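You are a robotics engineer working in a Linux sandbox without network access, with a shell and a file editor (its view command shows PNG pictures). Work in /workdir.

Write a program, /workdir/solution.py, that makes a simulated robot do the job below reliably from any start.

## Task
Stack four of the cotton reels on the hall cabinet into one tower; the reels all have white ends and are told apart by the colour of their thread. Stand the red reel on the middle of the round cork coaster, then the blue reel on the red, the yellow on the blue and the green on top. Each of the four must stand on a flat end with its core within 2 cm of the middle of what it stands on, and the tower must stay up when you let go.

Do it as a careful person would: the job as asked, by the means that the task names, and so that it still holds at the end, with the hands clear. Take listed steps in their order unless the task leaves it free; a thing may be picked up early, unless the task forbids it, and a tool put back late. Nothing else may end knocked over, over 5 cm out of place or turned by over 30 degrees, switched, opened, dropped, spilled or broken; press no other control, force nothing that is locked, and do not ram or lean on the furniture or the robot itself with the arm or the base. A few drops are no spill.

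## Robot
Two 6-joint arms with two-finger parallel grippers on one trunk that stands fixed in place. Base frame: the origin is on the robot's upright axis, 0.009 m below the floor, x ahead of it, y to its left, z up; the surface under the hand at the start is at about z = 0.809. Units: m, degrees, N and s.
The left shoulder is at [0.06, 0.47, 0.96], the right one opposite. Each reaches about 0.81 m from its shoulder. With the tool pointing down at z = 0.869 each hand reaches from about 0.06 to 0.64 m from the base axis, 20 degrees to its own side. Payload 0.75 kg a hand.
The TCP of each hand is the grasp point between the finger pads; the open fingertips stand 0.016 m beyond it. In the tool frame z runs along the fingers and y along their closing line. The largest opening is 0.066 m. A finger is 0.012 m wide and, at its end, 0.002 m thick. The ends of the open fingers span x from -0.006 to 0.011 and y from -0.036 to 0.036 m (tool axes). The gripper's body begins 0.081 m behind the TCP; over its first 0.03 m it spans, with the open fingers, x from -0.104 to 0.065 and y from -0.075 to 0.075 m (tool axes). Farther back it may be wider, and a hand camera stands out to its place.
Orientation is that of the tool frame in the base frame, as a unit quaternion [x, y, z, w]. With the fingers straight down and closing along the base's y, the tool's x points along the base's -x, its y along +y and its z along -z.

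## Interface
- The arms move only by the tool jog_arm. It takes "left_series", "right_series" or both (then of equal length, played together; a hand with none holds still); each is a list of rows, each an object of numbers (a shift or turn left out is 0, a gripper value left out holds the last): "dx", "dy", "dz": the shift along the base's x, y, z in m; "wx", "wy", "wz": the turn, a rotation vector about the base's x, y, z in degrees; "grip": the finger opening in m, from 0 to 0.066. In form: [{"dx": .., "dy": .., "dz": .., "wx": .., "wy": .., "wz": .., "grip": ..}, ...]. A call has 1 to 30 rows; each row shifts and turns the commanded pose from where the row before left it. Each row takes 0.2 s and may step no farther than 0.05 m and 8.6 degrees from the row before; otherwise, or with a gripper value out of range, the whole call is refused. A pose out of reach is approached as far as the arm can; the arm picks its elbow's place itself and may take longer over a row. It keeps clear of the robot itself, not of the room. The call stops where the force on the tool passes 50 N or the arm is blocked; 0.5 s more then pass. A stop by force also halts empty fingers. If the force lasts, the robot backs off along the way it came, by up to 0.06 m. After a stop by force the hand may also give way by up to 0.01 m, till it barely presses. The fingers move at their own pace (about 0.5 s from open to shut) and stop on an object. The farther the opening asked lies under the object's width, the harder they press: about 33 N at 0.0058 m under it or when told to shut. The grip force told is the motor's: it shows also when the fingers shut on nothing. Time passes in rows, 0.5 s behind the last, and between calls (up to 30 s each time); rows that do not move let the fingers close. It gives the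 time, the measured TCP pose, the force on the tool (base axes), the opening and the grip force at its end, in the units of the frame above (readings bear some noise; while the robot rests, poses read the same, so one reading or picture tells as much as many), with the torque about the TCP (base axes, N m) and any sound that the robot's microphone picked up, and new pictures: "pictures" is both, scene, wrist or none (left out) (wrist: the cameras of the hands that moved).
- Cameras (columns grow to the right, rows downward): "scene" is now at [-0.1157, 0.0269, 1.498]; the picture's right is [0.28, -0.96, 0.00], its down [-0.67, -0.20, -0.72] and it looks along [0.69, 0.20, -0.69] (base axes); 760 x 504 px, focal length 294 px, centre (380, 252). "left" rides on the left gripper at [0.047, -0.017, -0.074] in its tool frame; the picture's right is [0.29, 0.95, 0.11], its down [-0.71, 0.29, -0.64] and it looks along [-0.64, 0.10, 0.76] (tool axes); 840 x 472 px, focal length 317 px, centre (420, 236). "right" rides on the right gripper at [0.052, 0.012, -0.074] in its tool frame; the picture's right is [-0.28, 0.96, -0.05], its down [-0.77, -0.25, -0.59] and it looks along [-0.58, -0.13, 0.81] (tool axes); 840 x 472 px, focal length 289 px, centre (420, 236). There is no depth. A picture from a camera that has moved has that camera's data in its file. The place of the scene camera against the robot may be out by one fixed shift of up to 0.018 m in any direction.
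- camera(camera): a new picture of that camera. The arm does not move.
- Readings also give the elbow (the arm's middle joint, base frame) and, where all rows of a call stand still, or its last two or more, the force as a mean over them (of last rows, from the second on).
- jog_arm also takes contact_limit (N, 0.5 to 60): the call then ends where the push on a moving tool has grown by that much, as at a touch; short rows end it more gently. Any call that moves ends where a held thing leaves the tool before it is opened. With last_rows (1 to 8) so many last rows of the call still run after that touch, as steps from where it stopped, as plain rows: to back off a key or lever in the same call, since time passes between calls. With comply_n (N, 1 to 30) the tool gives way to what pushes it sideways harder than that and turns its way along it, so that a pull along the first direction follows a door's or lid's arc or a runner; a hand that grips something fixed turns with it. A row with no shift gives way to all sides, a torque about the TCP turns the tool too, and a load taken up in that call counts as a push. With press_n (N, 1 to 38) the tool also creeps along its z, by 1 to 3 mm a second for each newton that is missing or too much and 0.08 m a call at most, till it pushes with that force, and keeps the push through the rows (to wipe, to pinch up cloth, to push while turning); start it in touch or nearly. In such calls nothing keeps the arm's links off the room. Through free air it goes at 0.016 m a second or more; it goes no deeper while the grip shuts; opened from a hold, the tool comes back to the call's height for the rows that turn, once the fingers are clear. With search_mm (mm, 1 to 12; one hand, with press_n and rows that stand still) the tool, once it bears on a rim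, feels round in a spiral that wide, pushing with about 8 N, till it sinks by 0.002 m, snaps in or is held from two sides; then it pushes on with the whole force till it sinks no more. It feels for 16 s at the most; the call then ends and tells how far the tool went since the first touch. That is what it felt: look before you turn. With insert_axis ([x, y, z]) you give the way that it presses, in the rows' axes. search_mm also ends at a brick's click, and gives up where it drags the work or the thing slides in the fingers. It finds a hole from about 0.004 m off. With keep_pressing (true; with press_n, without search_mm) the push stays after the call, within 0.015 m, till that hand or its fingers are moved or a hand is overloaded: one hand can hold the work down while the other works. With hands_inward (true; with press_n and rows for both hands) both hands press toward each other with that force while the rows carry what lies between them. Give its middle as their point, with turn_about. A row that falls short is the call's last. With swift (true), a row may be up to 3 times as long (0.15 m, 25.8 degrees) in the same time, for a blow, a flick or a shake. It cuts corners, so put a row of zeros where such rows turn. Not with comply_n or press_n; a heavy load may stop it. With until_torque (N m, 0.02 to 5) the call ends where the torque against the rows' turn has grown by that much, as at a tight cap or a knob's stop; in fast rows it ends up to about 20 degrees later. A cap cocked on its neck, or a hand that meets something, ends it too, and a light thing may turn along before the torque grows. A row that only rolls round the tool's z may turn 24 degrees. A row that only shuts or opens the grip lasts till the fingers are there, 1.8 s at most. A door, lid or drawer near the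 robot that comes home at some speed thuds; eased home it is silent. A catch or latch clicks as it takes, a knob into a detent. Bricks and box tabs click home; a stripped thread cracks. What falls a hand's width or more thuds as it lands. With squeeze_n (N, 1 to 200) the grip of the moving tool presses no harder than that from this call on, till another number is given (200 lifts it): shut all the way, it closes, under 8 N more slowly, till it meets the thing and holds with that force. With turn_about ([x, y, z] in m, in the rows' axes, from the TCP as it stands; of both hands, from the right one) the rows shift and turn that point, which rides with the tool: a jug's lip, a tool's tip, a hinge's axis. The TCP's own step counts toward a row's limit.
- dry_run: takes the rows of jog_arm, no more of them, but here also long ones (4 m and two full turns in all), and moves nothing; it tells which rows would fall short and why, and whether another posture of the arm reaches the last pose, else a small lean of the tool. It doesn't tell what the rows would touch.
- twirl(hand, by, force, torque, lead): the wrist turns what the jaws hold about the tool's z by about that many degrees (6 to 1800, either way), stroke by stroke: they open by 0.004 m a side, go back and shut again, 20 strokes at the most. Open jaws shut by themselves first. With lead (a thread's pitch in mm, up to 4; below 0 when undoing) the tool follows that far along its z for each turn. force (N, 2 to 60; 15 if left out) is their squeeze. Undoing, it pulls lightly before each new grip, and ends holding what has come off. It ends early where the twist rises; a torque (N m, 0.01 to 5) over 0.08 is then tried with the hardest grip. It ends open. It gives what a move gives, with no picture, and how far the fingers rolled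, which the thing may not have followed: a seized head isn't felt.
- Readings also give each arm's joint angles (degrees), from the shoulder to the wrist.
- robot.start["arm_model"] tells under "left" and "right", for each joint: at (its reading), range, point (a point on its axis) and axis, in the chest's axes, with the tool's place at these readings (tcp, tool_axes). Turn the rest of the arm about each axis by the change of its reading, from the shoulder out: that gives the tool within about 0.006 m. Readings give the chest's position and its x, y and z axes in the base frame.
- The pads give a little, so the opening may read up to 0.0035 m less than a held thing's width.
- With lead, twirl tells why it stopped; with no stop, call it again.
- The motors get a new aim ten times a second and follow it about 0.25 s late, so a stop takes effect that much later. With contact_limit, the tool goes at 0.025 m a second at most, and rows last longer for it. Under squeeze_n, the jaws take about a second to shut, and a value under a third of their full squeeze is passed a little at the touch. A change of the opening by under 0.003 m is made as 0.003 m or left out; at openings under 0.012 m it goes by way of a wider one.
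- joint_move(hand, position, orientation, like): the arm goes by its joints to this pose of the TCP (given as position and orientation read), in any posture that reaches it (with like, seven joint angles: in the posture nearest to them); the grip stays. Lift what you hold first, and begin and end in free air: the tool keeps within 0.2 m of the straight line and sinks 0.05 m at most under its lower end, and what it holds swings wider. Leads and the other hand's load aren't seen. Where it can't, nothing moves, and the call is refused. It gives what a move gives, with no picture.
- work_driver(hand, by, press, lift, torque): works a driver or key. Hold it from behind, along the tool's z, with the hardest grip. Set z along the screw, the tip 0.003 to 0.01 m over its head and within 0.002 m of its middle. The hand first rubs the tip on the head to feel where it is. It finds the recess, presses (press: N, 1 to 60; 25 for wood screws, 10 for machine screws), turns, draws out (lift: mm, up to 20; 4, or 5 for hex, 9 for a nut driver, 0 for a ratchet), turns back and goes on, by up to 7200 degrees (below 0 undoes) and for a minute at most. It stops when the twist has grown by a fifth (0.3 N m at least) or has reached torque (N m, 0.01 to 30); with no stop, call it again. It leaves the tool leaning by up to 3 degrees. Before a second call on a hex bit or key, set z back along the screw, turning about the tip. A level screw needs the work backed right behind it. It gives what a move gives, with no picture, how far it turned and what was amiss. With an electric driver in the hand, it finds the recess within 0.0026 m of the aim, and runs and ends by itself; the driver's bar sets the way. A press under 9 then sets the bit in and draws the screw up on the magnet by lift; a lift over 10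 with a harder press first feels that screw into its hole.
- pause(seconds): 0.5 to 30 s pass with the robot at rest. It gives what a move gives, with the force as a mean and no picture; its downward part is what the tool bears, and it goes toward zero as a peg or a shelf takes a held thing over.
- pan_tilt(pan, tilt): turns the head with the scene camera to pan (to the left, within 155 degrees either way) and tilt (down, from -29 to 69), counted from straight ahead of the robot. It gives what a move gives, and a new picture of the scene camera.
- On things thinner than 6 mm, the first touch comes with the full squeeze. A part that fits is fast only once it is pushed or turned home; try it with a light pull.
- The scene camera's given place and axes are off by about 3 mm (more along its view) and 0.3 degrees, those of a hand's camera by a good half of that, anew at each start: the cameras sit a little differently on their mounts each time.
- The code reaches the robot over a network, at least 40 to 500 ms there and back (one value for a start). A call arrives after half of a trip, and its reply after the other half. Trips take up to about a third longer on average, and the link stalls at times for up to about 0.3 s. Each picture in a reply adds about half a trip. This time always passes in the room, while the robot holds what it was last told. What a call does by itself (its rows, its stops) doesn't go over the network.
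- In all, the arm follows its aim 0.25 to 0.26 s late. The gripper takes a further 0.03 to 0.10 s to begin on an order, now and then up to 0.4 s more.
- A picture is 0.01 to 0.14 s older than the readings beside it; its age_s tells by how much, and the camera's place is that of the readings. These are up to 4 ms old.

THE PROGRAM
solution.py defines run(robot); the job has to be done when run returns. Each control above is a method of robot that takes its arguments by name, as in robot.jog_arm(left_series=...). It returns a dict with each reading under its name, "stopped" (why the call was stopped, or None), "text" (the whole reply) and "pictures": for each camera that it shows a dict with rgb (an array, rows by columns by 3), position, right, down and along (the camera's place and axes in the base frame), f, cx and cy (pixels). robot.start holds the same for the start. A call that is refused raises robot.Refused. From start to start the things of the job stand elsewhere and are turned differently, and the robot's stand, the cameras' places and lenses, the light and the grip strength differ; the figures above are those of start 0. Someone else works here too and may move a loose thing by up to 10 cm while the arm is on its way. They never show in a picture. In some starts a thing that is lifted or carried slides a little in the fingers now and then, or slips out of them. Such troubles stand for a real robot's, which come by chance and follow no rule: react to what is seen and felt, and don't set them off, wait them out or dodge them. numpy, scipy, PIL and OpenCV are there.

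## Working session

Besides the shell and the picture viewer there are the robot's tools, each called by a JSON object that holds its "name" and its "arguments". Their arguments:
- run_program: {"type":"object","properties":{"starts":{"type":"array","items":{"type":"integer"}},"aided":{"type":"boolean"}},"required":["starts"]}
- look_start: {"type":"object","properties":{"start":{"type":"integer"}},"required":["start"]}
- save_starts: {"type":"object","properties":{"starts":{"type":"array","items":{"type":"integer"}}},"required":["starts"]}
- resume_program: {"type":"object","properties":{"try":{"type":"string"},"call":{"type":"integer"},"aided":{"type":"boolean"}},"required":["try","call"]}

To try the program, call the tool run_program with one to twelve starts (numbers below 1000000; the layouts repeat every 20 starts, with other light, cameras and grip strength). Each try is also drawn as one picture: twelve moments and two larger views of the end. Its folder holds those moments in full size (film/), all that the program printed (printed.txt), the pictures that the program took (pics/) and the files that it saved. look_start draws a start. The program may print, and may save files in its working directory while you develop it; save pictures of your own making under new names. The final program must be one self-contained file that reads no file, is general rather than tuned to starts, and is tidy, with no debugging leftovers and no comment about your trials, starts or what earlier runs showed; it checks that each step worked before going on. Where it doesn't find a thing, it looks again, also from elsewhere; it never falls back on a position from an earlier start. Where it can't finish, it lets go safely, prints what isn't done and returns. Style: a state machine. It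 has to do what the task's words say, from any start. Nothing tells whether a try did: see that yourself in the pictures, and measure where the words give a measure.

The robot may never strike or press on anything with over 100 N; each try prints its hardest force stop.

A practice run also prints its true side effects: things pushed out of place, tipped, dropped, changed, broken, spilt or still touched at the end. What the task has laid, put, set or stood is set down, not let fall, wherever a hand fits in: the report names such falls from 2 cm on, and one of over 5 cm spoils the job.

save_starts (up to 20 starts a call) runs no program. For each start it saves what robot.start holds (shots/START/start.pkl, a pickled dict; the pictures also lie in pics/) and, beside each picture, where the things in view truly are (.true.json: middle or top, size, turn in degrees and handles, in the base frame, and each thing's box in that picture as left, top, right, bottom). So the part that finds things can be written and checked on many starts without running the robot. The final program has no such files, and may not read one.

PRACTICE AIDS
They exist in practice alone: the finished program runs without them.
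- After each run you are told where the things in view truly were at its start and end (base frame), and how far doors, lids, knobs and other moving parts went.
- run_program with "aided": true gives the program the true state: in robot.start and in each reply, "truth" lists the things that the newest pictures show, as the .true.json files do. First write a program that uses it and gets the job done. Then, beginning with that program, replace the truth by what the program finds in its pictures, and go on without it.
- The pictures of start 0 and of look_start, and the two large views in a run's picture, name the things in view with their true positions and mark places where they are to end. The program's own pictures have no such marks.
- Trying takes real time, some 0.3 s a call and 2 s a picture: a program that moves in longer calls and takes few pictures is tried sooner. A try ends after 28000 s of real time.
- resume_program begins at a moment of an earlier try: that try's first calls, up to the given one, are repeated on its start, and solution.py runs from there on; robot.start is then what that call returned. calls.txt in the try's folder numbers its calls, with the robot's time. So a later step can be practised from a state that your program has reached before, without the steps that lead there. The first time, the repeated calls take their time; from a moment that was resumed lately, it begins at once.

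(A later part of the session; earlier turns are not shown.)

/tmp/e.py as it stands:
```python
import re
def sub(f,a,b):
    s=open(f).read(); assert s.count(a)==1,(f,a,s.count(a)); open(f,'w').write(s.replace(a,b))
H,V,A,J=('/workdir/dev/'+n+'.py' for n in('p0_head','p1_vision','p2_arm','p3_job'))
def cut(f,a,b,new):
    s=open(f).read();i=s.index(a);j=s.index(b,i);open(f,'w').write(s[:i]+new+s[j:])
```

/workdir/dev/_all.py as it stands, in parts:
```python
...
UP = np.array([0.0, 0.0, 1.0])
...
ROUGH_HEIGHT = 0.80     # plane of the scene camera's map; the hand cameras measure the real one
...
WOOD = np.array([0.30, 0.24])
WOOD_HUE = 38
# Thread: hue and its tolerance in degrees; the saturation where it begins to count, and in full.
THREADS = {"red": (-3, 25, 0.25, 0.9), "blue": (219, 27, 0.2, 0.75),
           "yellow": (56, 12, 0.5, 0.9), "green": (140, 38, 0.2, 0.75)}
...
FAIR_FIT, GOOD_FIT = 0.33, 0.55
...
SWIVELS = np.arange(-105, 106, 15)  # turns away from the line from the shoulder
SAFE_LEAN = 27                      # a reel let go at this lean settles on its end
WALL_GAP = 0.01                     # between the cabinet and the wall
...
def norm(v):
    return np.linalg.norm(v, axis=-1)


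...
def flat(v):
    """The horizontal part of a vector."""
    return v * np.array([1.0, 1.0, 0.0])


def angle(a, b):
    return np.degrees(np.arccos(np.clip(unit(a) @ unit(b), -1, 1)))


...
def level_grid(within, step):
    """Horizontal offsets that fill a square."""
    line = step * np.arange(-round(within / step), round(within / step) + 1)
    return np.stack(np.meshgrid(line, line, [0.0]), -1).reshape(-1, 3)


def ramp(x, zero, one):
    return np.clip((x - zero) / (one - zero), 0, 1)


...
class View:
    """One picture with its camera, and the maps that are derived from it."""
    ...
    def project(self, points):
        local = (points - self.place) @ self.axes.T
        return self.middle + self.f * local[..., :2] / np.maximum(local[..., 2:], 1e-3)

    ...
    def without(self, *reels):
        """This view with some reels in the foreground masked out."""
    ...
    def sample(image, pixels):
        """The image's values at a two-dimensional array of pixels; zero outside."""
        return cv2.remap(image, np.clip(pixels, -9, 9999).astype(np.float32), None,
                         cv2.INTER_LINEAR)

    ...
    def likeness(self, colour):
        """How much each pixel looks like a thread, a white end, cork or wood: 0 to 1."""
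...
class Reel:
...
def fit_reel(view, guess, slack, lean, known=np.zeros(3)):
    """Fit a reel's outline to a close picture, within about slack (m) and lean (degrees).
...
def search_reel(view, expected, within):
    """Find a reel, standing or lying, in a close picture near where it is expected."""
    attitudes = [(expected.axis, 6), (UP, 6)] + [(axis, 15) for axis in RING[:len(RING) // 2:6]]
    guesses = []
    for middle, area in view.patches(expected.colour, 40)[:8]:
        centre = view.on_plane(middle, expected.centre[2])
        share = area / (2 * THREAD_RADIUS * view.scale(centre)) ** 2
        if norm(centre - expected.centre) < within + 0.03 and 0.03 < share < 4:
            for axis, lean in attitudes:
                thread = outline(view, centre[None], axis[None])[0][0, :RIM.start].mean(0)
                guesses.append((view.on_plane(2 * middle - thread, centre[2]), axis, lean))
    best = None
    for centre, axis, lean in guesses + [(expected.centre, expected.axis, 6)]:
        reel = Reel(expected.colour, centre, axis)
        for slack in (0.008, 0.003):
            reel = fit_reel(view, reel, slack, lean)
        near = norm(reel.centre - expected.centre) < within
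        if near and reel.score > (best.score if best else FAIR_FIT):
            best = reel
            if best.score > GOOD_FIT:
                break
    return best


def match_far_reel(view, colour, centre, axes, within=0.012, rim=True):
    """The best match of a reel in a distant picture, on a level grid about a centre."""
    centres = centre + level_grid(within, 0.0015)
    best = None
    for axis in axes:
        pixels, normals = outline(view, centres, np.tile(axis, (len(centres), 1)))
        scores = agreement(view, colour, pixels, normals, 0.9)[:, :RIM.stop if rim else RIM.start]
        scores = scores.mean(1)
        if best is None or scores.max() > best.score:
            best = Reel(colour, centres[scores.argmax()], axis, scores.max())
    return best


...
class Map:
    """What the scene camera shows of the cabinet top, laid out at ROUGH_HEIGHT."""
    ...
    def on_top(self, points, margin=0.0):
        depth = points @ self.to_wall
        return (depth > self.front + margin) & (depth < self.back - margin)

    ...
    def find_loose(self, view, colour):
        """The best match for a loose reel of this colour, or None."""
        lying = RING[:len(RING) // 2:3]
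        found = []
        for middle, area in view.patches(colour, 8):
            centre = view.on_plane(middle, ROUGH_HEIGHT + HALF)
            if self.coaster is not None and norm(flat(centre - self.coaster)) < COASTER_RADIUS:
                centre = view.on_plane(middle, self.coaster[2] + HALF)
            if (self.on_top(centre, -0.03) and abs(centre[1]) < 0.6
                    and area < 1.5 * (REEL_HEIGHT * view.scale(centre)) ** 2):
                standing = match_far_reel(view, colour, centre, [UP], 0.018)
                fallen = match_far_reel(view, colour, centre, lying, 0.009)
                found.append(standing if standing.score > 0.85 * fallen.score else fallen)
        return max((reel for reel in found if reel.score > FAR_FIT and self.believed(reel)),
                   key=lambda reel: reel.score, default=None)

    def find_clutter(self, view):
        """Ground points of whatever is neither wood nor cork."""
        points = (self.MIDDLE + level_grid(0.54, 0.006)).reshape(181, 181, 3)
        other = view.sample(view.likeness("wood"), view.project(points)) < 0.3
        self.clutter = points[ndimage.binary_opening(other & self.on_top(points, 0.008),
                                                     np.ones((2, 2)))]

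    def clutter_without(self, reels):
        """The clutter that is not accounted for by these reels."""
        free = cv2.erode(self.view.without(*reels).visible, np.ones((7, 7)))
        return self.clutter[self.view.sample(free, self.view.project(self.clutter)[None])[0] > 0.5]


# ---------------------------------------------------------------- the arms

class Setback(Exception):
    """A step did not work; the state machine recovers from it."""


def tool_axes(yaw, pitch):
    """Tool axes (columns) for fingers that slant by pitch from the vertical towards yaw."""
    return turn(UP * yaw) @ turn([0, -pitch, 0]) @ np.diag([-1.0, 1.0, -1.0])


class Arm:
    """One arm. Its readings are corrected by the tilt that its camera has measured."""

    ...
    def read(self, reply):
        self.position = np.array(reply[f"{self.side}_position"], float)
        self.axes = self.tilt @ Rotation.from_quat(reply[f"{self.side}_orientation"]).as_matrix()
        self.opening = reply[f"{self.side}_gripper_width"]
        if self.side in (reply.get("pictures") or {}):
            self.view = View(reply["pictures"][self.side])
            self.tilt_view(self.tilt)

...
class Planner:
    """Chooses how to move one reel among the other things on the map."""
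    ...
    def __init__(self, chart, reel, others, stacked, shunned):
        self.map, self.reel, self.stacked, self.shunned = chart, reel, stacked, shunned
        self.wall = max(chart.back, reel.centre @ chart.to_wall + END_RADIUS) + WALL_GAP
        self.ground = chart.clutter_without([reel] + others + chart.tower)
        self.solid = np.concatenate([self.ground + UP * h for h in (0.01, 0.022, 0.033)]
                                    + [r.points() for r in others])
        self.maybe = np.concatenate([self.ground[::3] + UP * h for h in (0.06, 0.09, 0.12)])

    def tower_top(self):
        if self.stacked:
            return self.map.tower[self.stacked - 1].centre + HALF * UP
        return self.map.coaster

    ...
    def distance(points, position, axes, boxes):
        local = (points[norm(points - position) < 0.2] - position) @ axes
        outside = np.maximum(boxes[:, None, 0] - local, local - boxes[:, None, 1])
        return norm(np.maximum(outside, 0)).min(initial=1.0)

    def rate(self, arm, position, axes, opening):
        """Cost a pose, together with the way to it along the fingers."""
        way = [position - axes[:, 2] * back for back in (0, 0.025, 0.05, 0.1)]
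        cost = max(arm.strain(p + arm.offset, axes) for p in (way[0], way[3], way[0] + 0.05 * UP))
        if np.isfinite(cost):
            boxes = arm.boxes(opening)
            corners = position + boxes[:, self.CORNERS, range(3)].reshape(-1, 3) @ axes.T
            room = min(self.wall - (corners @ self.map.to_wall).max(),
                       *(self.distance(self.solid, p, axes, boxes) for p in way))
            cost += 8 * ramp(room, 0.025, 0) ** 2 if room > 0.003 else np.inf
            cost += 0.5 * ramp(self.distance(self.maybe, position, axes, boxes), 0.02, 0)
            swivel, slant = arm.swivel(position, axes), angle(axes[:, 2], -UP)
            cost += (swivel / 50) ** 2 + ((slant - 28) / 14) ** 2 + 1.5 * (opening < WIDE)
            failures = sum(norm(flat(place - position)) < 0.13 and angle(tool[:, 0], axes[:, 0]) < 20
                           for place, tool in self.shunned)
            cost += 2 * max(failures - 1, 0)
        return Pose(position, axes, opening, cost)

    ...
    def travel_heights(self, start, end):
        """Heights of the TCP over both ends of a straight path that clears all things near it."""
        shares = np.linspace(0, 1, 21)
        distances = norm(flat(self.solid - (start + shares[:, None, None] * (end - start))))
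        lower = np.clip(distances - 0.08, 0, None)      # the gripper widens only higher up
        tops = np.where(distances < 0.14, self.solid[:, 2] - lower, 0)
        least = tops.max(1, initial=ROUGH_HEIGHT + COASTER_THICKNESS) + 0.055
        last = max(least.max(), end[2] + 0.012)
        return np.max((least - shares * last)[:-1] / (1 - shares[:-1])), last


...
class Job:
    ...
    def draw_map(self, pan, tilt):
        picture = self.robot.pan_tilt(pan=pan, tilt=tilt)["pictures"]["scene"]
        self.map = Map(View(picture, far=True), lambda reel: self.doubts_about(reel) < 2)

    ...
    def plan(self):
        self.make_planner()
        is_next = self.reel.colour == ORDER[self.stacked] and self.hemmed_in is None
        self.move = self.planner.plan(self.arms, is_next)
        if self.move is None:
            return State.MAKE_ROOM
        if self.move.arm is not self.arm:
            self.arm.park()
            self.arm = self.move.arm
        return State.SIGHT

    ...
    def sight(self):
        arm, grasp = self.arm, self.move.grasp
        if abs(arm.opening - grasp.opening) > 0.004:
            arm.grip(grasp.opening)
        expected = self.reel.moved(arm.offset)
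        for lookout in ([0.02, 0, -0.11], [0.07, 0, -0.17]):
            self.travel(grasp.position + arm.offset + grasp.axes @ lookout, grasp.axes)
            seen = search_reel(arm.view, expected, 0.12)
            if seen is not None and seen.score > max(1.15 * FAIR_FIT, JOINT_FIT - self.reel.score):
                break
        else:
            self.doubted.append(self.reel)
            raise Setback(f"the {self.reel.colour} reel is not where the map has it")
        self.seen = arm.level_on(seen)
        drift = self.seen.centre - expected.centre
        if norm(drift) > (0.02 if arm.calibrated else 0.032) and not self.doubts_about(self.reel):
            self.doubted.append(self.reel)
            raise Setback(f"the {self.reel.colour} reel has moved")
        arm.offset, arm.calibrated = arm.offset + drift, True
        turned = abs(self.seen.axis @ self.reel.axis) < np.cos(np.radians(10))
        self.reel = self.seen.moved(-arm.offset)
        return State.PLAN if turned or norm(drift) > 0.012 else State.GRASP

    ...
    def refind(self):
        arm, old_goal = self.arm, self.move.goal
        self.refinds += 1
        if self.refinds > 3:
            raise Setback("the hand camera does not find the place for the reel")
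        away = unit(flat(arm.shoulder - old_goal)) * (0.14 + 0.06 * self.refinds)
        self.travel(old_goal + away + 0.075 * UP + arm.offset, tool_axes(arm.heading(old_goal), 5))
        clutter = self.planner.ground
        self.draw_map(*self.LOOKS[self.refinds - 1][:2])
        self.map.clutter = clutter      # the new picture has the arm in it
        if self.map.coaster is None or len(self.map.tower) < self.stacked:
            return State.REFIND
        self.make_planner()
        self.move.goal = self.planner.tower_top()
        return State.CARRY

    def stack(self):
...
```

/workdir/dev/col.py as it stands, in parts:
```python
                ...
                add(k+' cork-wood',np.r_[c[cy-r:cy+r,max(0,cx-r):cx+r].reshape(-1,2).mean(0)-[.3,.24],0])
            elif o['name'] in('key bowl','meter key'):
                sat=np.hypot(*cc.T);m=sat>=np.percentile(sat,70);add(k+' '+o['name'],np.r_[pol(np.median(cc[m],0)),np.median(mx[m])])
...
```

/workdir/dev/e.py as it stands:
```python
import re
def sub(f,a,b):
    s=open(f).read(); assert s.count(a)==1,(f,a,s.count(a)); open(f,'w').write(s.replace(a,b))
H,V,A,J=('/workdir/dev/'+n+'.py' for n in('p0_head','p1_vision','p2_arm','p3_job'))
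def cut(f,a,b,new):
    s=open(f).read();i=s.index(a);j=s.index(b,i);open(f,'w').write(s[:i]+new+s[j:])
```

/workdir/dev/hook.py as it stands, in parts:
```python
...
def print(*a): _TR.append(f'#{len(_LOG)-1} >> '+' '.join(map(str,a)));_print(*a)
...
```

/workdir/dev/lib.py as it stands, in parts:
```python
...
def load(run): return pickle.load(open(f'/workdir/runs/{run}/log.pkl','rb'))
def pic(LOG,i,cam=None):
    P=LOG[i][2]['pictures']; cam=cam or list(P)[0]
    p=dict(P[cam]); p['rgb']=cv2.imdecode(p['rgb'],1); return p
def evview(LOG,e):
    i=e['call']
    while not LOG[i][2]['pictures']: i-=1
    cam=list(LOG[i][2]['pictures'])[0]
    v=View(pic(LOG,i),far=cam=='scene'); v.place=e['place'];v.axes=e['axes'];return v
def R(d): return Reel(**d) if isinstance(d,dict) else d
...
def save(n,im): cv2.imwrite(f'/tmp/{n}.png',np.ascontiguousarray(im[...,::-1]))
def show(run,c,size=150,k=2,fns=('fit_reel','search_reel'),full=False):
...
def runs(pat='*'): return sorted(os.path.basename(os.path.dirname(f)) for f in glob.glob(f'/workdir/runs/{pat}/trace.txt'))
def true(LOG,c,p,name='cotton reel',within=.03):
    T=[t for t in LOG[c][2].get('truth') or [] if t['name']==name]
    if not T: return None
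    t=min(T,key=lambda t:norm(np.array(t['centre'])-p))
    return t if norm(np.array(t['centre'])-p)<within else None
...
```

View /workdir/runs/024_start313/film.png

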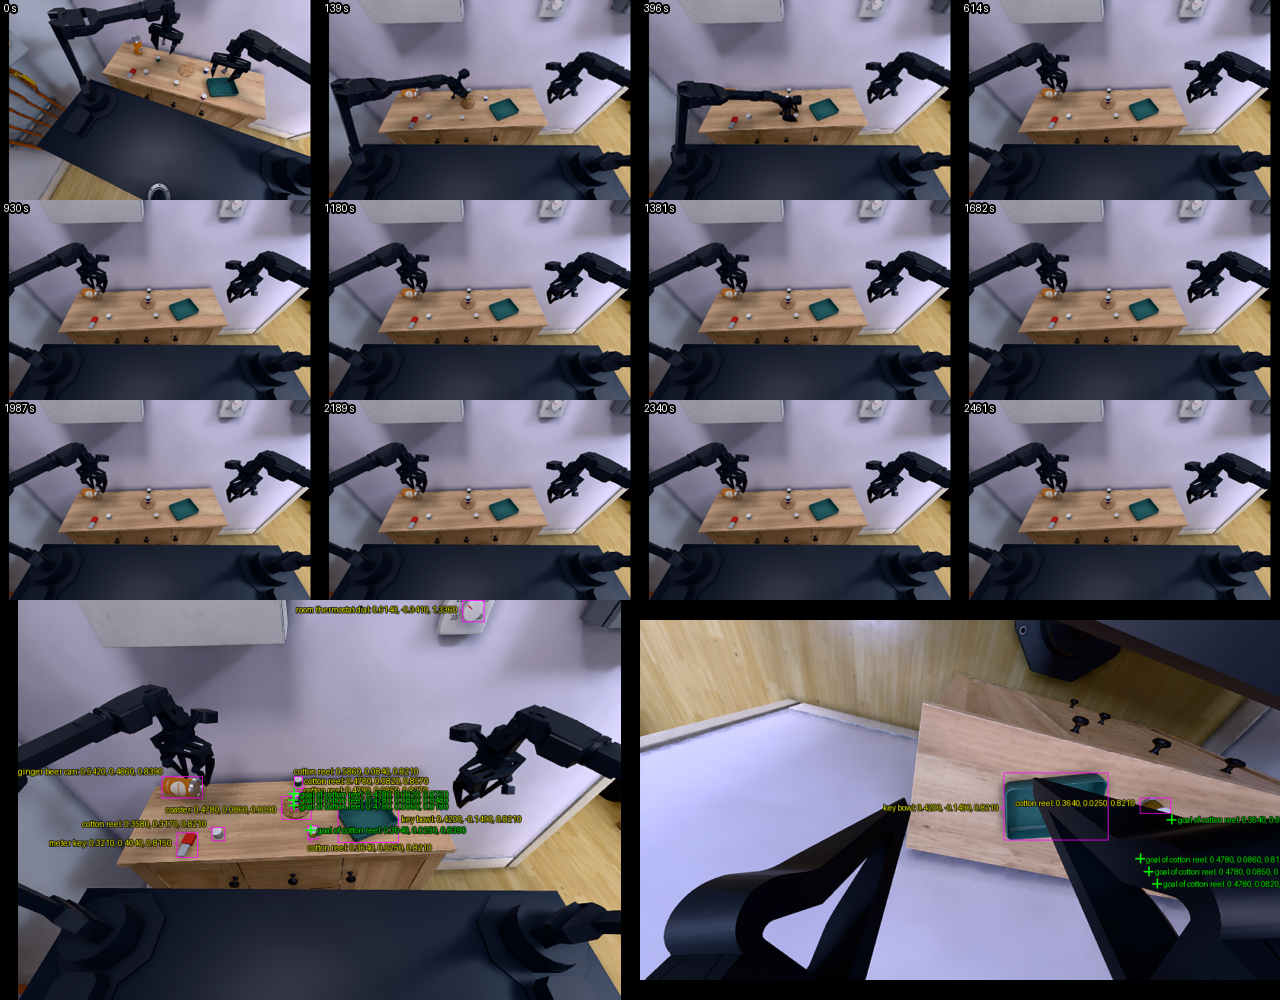

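```bash
cd /workdir && python - <<'E'
import sys,json;sys.path.insert(0,'dev')
from lib import *
seen={}
for i in range(20):
    names={}
    for f in glob.glob(f'shots/*/pics/000_*.true.json'):
        if int(f.split('/')[1])%20==i:
            for t in json.load(open(f))['things']:
                if 'size' in t and t['name'] not in('cotton reel','coaster','meter key') and 'drawer' not in t['name'] and t['centre'][2]<1.1 and t['centre'][2]>.75: names[t['name']]=(np.round(t['centre'],2).tolist(),np.round(t['size'],3).tolist())
    print(i,{k:v for k,v in names.items() if k!='key bowl' or i==0})
ims=[];done=set()
for r in runs('011*')+runs('021*')+runs('01[2-9]*')+runs('022*'):
    i=int(r.split('start')[1])%20
    if i in done: continue
    done.add(i);LOG,EV=load(r);c=[c for c,l in enumerate(LOG) if l[0]=='pan_tilt'][0];seen[i]=(r,LOG[c][2]['pictures']['scene'])
pickle.dump(seen,open('dev/first_maps.pkl','wb'));print(sorted(seen))
for i in sorted(seen):
    p=dict(seen[i][1]);p['rgb']=cv2.imdecode(p['rgb'],1);v=View(p,True);q=v.project(np.array([.48,.43,.85])).astype(int)
    im=cv2.resize(p['rgb'][q[1]-45:q[1]+45,q[0]-50:q[0]+50],None,fx=3,fy=3,interpolation=cv2.INTER_CUBIC);cv2.putText(im,str(i),(5,20),0,.7,(255,0,0),2);ims.append(im)
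while len(ims)%5: ims.append(0*ims[0])
save('a',np.vstack([np.hstack(ims[k:k+5]) for k in range(0,len(ims),5)]))
E
```

```text
0 {'key bowl': ([0.4, -0.28, 0.82], [0.16, 0.12, 0.03]), 'glue stick': ([0.55, 0.38, 0.86], [0.025, 0.024, 0.097])}
1 {}
2 {'ball sleeve': ([0.55, 0.39, 0.87], [0.046, 0.046, 0.135])}
3 {'jar lid': ([0.46, 0.53, 0.88], [0.064, 0.064, 0.014]), 'preserve jar': ([0.46, 0.53, 0.83], [0.068, 0.065, 0.084])}
4 {'jar lid': ([0.51, 0.47, 0.9], [0.064, 0.064, 0.014]), 'preserve jar': ([0.51, 0.47, 0.85], [0.068, 0.065, 0.084])}
5 {'glue stick': ([0.5, 0.44, 0.86], [0.025, 0.024, 0.097])}
6 {}
7 {'paperback': ([0.53, 0.45, 0.88], [0.021, 0.101, 0.16])}
8 {}
9 {'jar lid': ([0.46, 0.51, 0.89], [0.064, 0.064, 0.014]), 'preserve jar': ([0.46, 0.51, 0.84], [0.068, 0.065, 0.084])}
10 {}
11 {}
12 {'ale can': ([0.52, 0.43, 0.85], [0.066, 0.066, 0.115])}
13 {'ginger beer can': ([0.52, 0.45, 0.86], [0.066, 0.066, 0.115])}
14 {}
15 {'ball sleeve': ([0.57, 0.38, 0.87], [0.046, 0.046, 0.135])}
16 {}
17 {'jar lid': ([0.49, 0.47, 0.9], [0.064, 0.064, 0.014]), 'preserve jar': ([0.49, 0.47, 0.85], [0.068, 0.065, 0.084])}
18 {'jar lid': ([0.56, 0.4, 0.9], [0.064, 0.064, 0.014]), 'preserve jar': ([0.56, 0.4, 0.85], [0.068, 0.065, 0.084])}
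19 {'jar lid': ([0.5, 0.46, 0.9], [0.064, 0.064, 0.014]), 'preserve jar': ([0.5, 0.46, 0.85], [0.068, 0.065, 0.084])}
[0, 1, 2, 3, 4, 5, 6, 7, 8, 9, 10, 11, 13, 14, 16, 18, 19]
```

View /tmp/a.png

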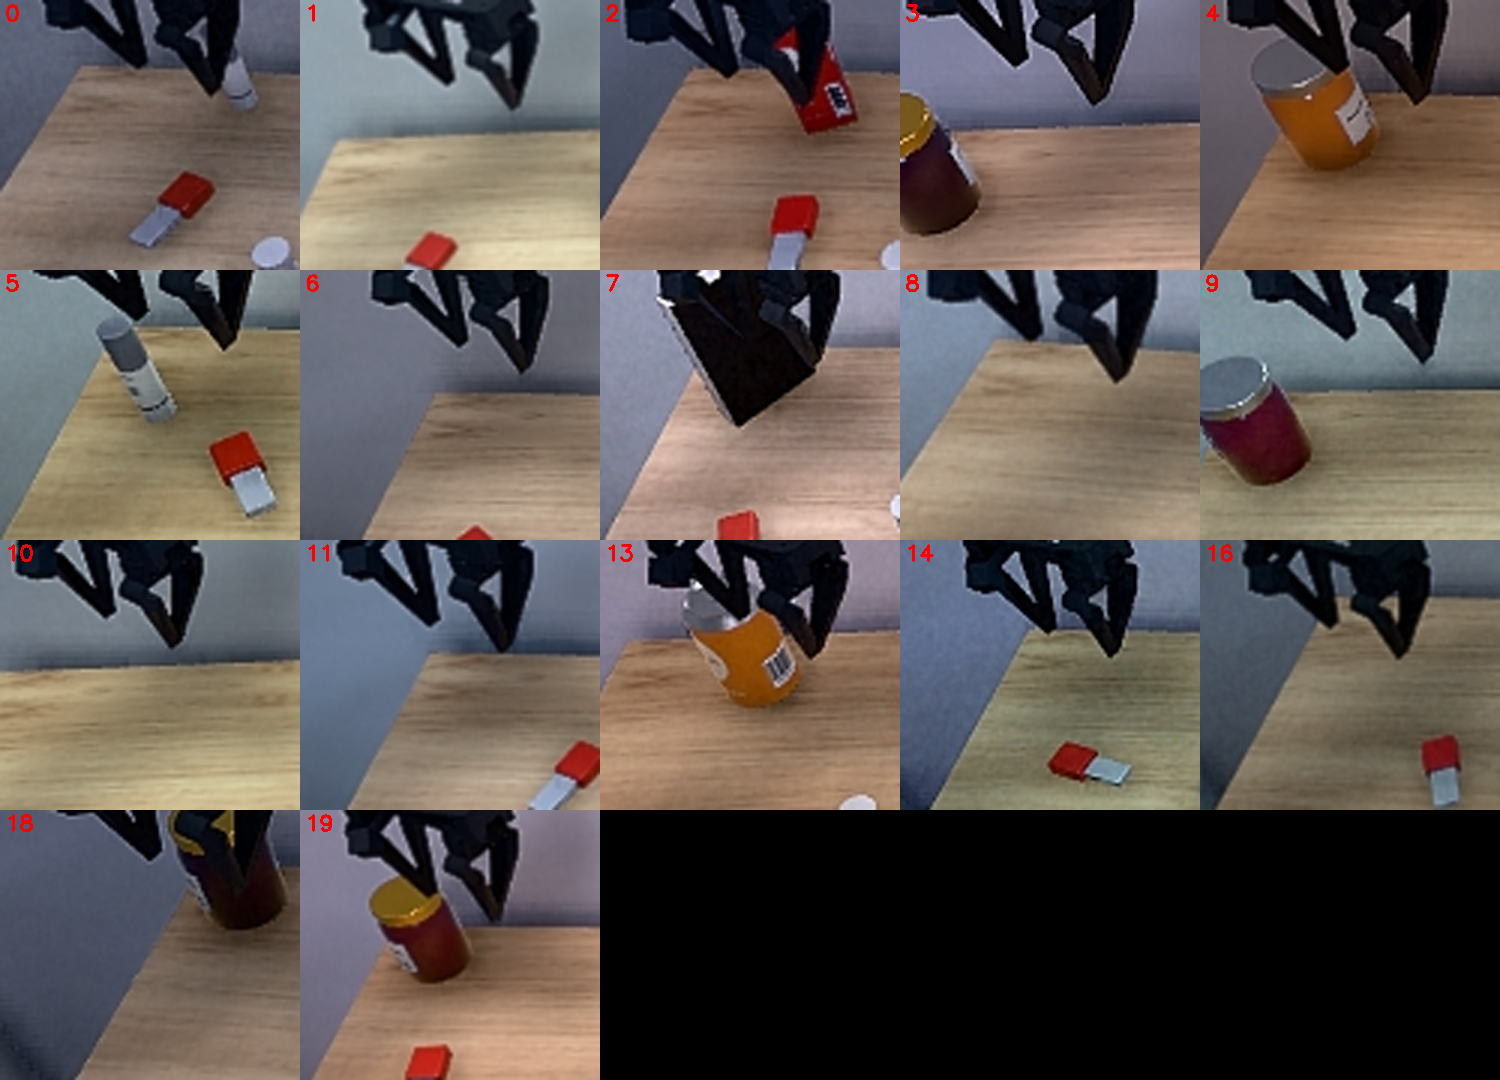

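```bash
cd /workdir && python - <<'E'
import sys,json;sys.path.insert(0,'dev')
from lib import *
seen=pickle.load(open('dev/first_maps.pkl','rb'))
for i in sorted(seen):
    p=dict(seen[i][1]);p['rgb']=cv2.imdecode(p['rgb'],1);v=View(p,True);m=Map(v,lambda r:True)
    co=v.sample(v.saturation,v.project(m.coaster+level_grid(.034,.002))[None])[0]
    P=Map.MIDDLE+level_grid(.45,.004);P=P[m.on_top(P,.01)&(norm(flat(P-m.coaster))>.06)&(P[:,1]<.33)];px=v.project(P)[None];w=v.sample(v.saturation,px)[0][v.sample(v.likeness('wood'),px)[0]>.3]
    s=''
    if i in(4,13): s=np.percentile(v.sample(v.saturation,v.project(np.array({4:[.5,.46,.82],13:[.5,.45,.83]}[i])+level_grid(.01,.002))[None]),[5,50,95])
    print(i,seen[i][0],'cork',np.percentile(co,[50,99,100]).round(2),'wood',np.percentile(w,[50,99]).round(2),s)
run=load('024_start313');LOG,EV=run
ims=[]
for c in (6,194,195,203):
    e=[e for e in EV if e['call']==c and e['fn']=='search_reel'][0];v=evview(LOG,e);ex=R(e['a'][0]);print(c,'exp',ex.centre,'got',e['r'])
    for q in EV:
        if q['call']==c and q['by']=='search_reel' and q['a'][1]==.003: print('   ',q['r']['centre'],'lean %.0f'%angle(q['r']['axis'],UP),'s %.2f sharp %.2f'%(q['r']['score'],q['r']['sharpness']))
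    ims.append(show(run,c,150,3))
save('a',np.vstack([np.hstack(ims[:2]),np.hstack(ims[2:])]))
E
```

```text
0 011_start20 cork [0.53 0.72 0.82] wood [0.37 0.43] 
1 011_start41 cork [0.5  0.6  0.64] wood [0.38 0.42] 
2 011_start62 cork [0.6  0.94 1.13] wood [0.38 0.45] 
3 011_start83 cork [0.51 0.78 1.14] wood [0.38 0.43] 
4 011_start104 cork [0.55 0.97 1.18] wood [0.38 0.46] [0.3042 1.8976 2.0164]
5 011_start125 cork [0.55 0.95 1.28] wood [0.38 0.44] 
6 011_start146 cork [0.51 0.73 0.82] wood [0.38 0.43] 
7 011_start167 cork [0.48 0.65 0.93] wood [0.37 0.42] 
8 011_start188 cork [0.54 0.73 0.82] wood [0.38 0.44] 
9 021_start409 cork [0.55 0.85 1.06] wood [0.38 0.45] 
10 022_start310 cork [0.58 0.85 1.13] wood [0.38 0.45] 
11 011_start211 cork [0.53 0.71 0.89] wood [0.38 0.44] 
13 017_start313 cork [0.55 0.91 1.18] wood [0.38 0.45] [1.8901 2.164  2.3691]
14 011_start234 cork [0.53 0.84 1.11] wood [0.38 0.44] 
16 015_start356 cork [0.5  0.67 0.71] wood [0.36 0.43] 
18 011_start258 cork [0.52 0.81 1.18] wood [0.38 0.44] 
19 022_start319 cork [0.52 0.71 0.89] wood [0.38 0.44] 
6 exp [0.4928 0.2864 0.815 ] got {'colour': 'green', 'centre': array([0.5093, 0.2827, 0.8258]), 'axis': array([-0.0097,  0.0926,  0.9957]), 'score': np.float64(0.5023848961910975), 'sharpness': np.float64(2.520563445282167)}
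    [0.5093 0.2827 0.8258] lean 5 s 0.50 sharp 2.52
    [0.5093 0.2827 0.8258] lean 5 s 0.50 sharp 2.52
    [0.5123 0.272  0.8135] lean 90 s 0.22 sharp 1.85
    [0.5144 0.2653 0.8097] lean 90 s 0.30 sharp 1.90
    [0.5143 0.2775 0.814 ] lean 85 s 0.21 sharp 1.49
    [0.5118 0.2733 0.8135] lean 72 s 0.18 sharp 1.87
    [0.5127 0.2681 0.8143] lean 119 s 0.23 sharp 1.33
    [0.5034 0.2799 0.8248] lean 120 s 0.23 sharp 1.05
    [0.5093 0.2828 0.8258] lean 5 s 0.50 sharp 2.52
194 exp [0.5908 0.0866 0.8229] got {'colour': 'green', 'centre': array([0.5922, 0.0956, 0.8129]), 'axis': array([-0.0291,  0.005 ,  0.9996]), 'score': np.float64(0.5489005858941237), 'sharpness': np.float64(2.342155983873288)}
    [0.5922 0.0956 0.8129] lean 2 s 0.55 sharp 2.34
    [0.5922 0.0956 0.8129] lean 2 s 0.55 sharp 2.34
    [0.5273 0.0872 0.8458] lean 104 s 0.22 sharp 1.08
    [0.5599 0.0805 0.8252] lean 60 s 0.14 sharp 0.79
    [0.5795 0.0884 0.8177] lean 98 s 0.30 sharp 1.15
    [0.6085 0.1001 0.7973] lean 93 s 0.37 sharp 1.49
    [0.5787 0.0955 0.8174] lean 81 s 0.31 sharp 1.22
    [0.5737 0.0951 0.8201] lean 80 s 0.28 sharp 1.19
    [0.5922 0.0956 0.8129] lean 2 s 0.55 sharp 2.34
195 exp [0.5897 0.0961 0.8104] got {'colour': 'green', 'centre': array([0.629 , 0.1039, 0.781 ]), 'axis': array([-0.1857,  0.9792,  0.0818]), 'score': np.float64(0.4743914683153344), 'sharpness': np.float64(1.919743099711061)}
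    [0.5892 0.096  0.8111] lean 1 s 0.44 sharp 2.03
    [0.5893 0.096  0.8111] lean 1 s 0.44 sharp 2.03
    [0.5904 0.1013 0.8042] lean 110 s 0.38 sharp 1.63
    [0.5888 0.0963 0.7987] lean 53 s 0.24 sharp 1.23
    [0.5939 0.0885 0.8012] lean 104 s 0.32 sharp 1.34
    [0.629  0.1039 0.781 ] lean 85 s 0.47 sharp 1.92
    [0.613  0.1042 0.7913] lean 75 s 0.41 sharp 1.86
    [0.6069 0.1035 0.795 ] lean 73 s 0.40 sharp 1.82
    [0.5893 0.096  0.8111] lean 1 s 0.44 sharp 2.03
203 exp [0.591  0.0958 0.8104] got {'colour': 'green', 'centre': array([0.6428, 0.1057, 0.7762]), 'axis': array([-0.1356,  0.9847,  0.1092]), 'score': np.float64(0.49018825985120484), 'sharpness': np.float64(1.663449218769669)}
    [0.5907 0.0964 0.8107] lean 0 s 0.37 sharp 1.67
    [0.5907 0.0964 0.8107] lean 0 s 0.37 sharp 1.67
    [0.5813 0.1007 0.804 ] lean 93 s 0.18 sharp 1.01
    [0.5885 0.095  0.7995] lean 53 s 0.23 sharp 1.15
    [0.6027 0.0911 0.7968] lean 103 s 0.35 sharp 1.29
    [0.6428 0.1057 0.7762] lean 84 s 0.49 sharp 1.66
    [0.6051 0.1035 0.7982] lean 63 s 0.36 sharp 1.48
    [0.5939 0.1021 0.7985] lean 90 s 0.22 sharp 1.12
    [0.5907 0.0964 0.8107] lean 0 s 0.37 sharp 1.67
```

View /tmp/a.png

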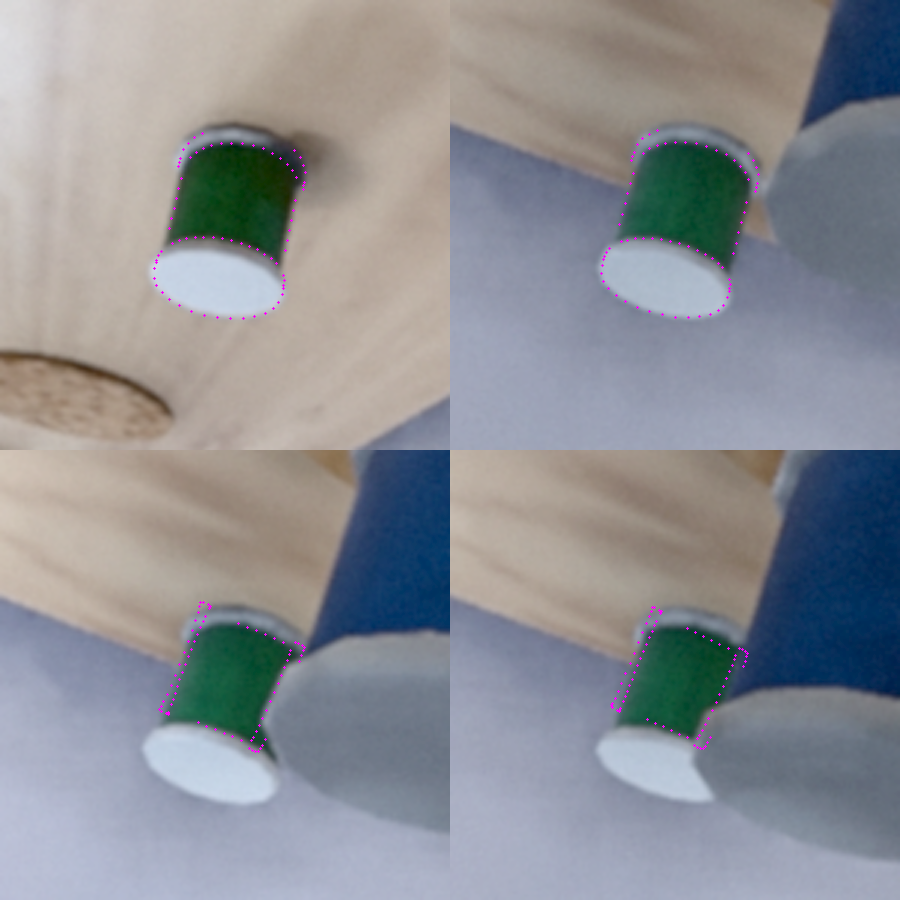

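```bash
cd /workdir && cat > /tmp/ed11.py <<'E'
from e import *
sub(H,'''WOOD_HUE = 38
''','''WOOD_HUE = 38
GAUDY = 1.2             # a saturation that neither wood nor cork reaches
''')
sub(H,'''SAFE_LEAN = 27 ''','''LOOKOUTS = ((0.02, 0, -0.11), (0.07, 0, -0.17))     # from a grasp, in the tool frame
SAFE_LEAN = 27 ''')
cut(V,'''    best = None
    for centre, axis, lean in guesses''','''def match_far_reel''','''    found = []
    for centre, axis, lean in guesses + [(expected.centre, expected.axis, 6)]:
        reel = Reel(expected.colour, centre, axis)
        for slack in (0.008, 0.003):
            reel = fit_reel(view, reel, slack, lean)
        shift = reel.centre - expected.centre
        if reel.score > FAIR_FIT and norm(shift) < within and shift[2] > -0.03:
            merit = reel.score - 5 * abs(shift[2])      # a false fit tends to be off in height
            if merit > GOOD_FIT:
                return reel
            found.append((merit, reel))
    return max(found, key=lambda entry: entry[0])[1] if found else None


''')
s=open(V).read();i=s.index('    def find_clutter(self, view):')
open(V,'w').write(s[:i]+'''    def find_clutter(self, view):
        """The tops of columns on a grid that hold whatever is neither wood nor cork.

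        A slim thing may be as tall as its outline allows; a broad one is taken to be low.
        """
        step = 0.006
        points = (self.MIDDLE + level_grid(90 * step, step)).reshape(181, 181, 3)
        other = np.float32((view.likeness("wood") < 0.3) | (view.saturation > GAUDY))
        taken = (view.sample(other, view.project(points)) > 0.5) & self.on_top(points, 0.008)
        taken = ndimage.binary_opening(taken, np.ones((2, 2)))
        broad = ndimage.distance_transform_edt(taken, step) > 0.052
        rising = ndimage.distance_transform_edt(~broad, step) > 0.095
        core, tops = cv2.erode(other, np.ones((4, 4))), points.copy()
        for height in np.arange(0, 0.19, 0.02):
            rising &= view.sample(core, view.project(points + height * UP)) > 0.5
            tops[rising] = points[rising] + height * UP
        self.clutter = tops[taken]

    def clutter_without(self, reels):
        """The clutter that is not accounted for by these reels."""
        free = cv2.erode(self.view.without(*reels).visible, np.ones((7, 7)))
        feet = self.view.project(flat(self.clutter) + ROUGH_HEIGHT * UP)
        return self.clutter[self.view.sample(free, feet[None])[0] > 0.5]


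''')
cut(A,'''        self.ground = chart.clutter_without''','''    def tower_top''','''        self.clutter = chart.clutter_without([reel] + others + chart.tower)
        feet = flat(self.clutter) + ROUGH_HEIGHT * UP
        self.solid = np.concatenate([feet + UP * h for h in (0.01, 0.022, 0.033)]
                                    + [r.points() for r in others])
        self.tall = np.concatenate([feet[self.clutter[:, 2] > ROUGH_HEIGHT + h][::2] + UP * h
                                    for h in np.arange(0.05, 0.18, 0.02)])

''')
sub(A,'''norm(points - position) < 0.2]''','''norm(points - position + 0.08 * axes[:, 2]) < 0.2]''')
sub(A,'''            cost += 0.5 * ramp(self.distance(self.maybe, position, axes, boxes), 0.02, 0)
''','''            way = way[::2] + [position + axes @ lookout for lookout in LOOKOUTS]
            cost += 8 * ramp(min(self.distance(self.tall, p, axes, boxes) for p in way), 0.04, 0) ** 2
''')
sub(A,'''        shares = np.linspace(0, 1, 21)
        distances = norm(flat(self.solid - (start''','''        shares, points = np.linspace(0, 1, 21), np.concatenate([self.solid, self.tall])
        distances = norm(flat(points - (start''')
sub(A,'''self.solid[:, 2] - lower''','''points[:, 2] - lower''')
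sub(J,'''for lookout in ([0.02, 0, -0.11], [0.07, 0, -0.17]):''','''for lookout in LOOKOUTS:''')
sub(J,'''        clutter = self.planner.ground
        self.draw_map(*self.LOOKS[self.refinds - 1][:2])
        self.map.clutter = clutter      # the new picture has the arm in it
''','''        self.draw_map(*self.LOOKS[self.refinds - 1][:2])
        self.map.clutter = self.planner.clutter     # the new picture has the arm in it
''')
sub(J,'''and self.hemmed_in is None
''','''and self.hemmed_in not in self.map.loose
''')
E
cd /tmp && python ed11.py && cd /workdir && cat > dev/t_tall.py <<'E'
import sys,json,types,time;sys.path.insert(0,'dev')
from lib import *
seen=pickle.load(open('dev/first_maps.pkl','rb'));ims=[]
for i in sorted(seen)[:16]:
    p=dict(seen[i][1]);p['rgb']=cv2.imdecode(p['rgb'],1);v=View(p,True);m=Map(v,lambda r:True);L=list(m.loose.values())
    P=Planner(m,L[0],L[1:],0,[])
    x,y=np.meshgrid(np.arange(.66,.2,-.0025),np.arange(.56,-.5,-.0025),indexing='ij');im=v.sample(p['rgb'],v.project(np.stack([x,y,0*x+.8],-1)))
    for q in P.clutter:
        h=q[2]-.8;c=(0,255,0) if h<.05 else (0,255,255) if h<.07 else (255,255,0) if h<.11 else (255,0,255)
        cv2.circle(im,(int((.56-q[1])/.0025),int((.66-q[0])/.0025)),0 if h<.05 else 1,c,-1)
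    cv2.putText(im,str(i),(200,15),0,.5,(255,0,0),2);ims.append(im)
save('a',np.vstack([np.hstack(ims[k:k+4]) for k in range(0,16,4)]))
E
python dev/t_tall.py
```

```text
(no output)
```

View /tmp/a.png

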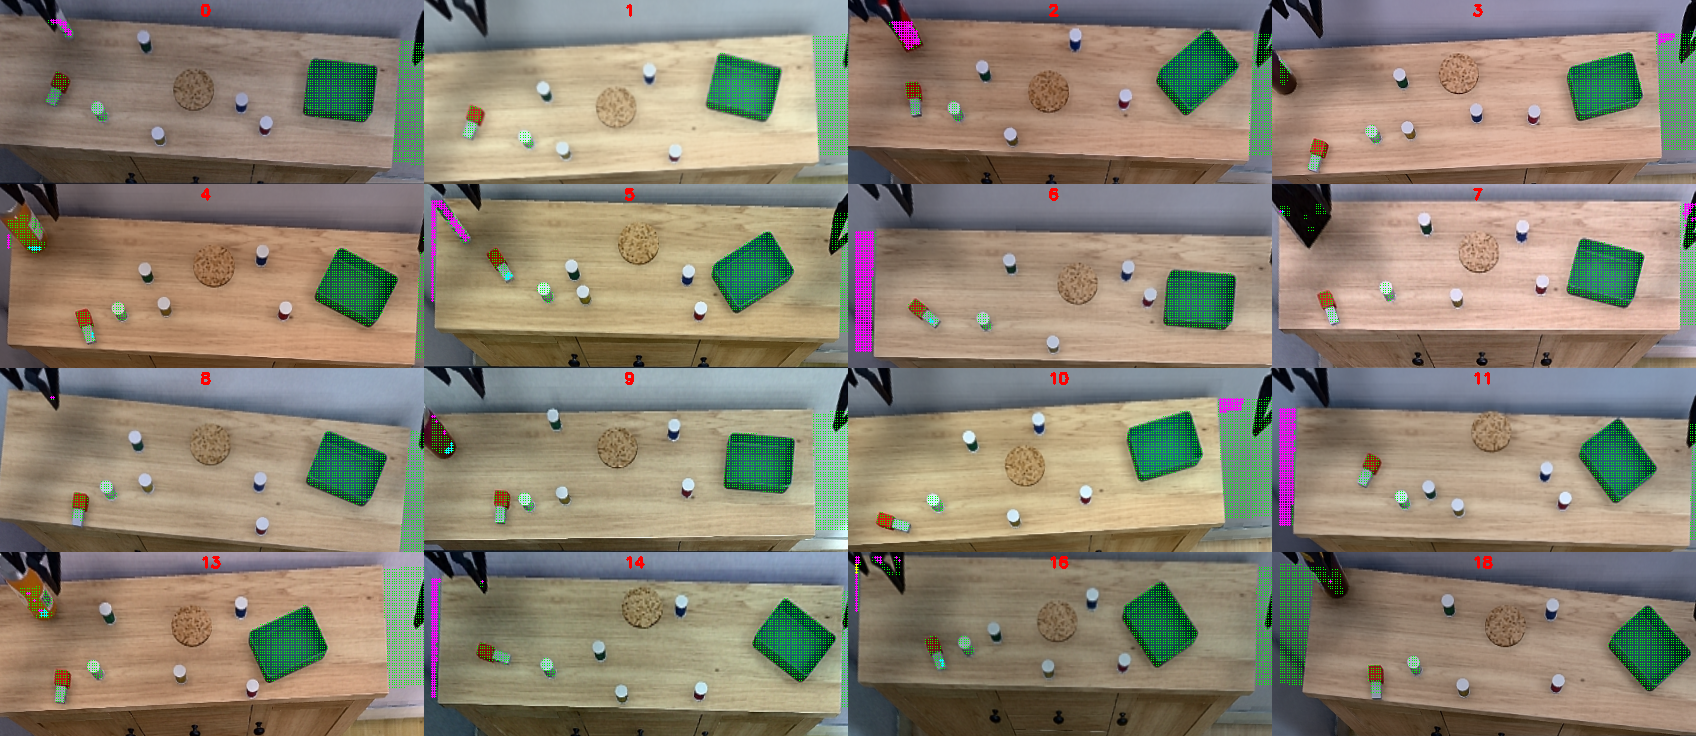

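```bash
cd /workdir && grep -c GAUDY dev/p1_vision.py && cat > /tmp/ed12.py <<'E'
from e import *
sub(V,'''        other = np.float32((view.likeness("wood") < 0.3) | (view.saturation > GAUDY))
''','''        daylight = np.median(view.sample(view.light, view.project(points))[self.on_top(points)])
        other = ((view.likeness("wood") < 0.3) | (view.saturation > GAUDY)
                 | (view.light < daylight - 0.85))
        other = cv2.morphologyEx(np.float32(other), cv2.MORPH_CLOSE, np.ones((3, 3)))
''')
E
cd /tmp && python ed12.py && cd /workdir && python dev/t_tall.py
```

```text
1
```

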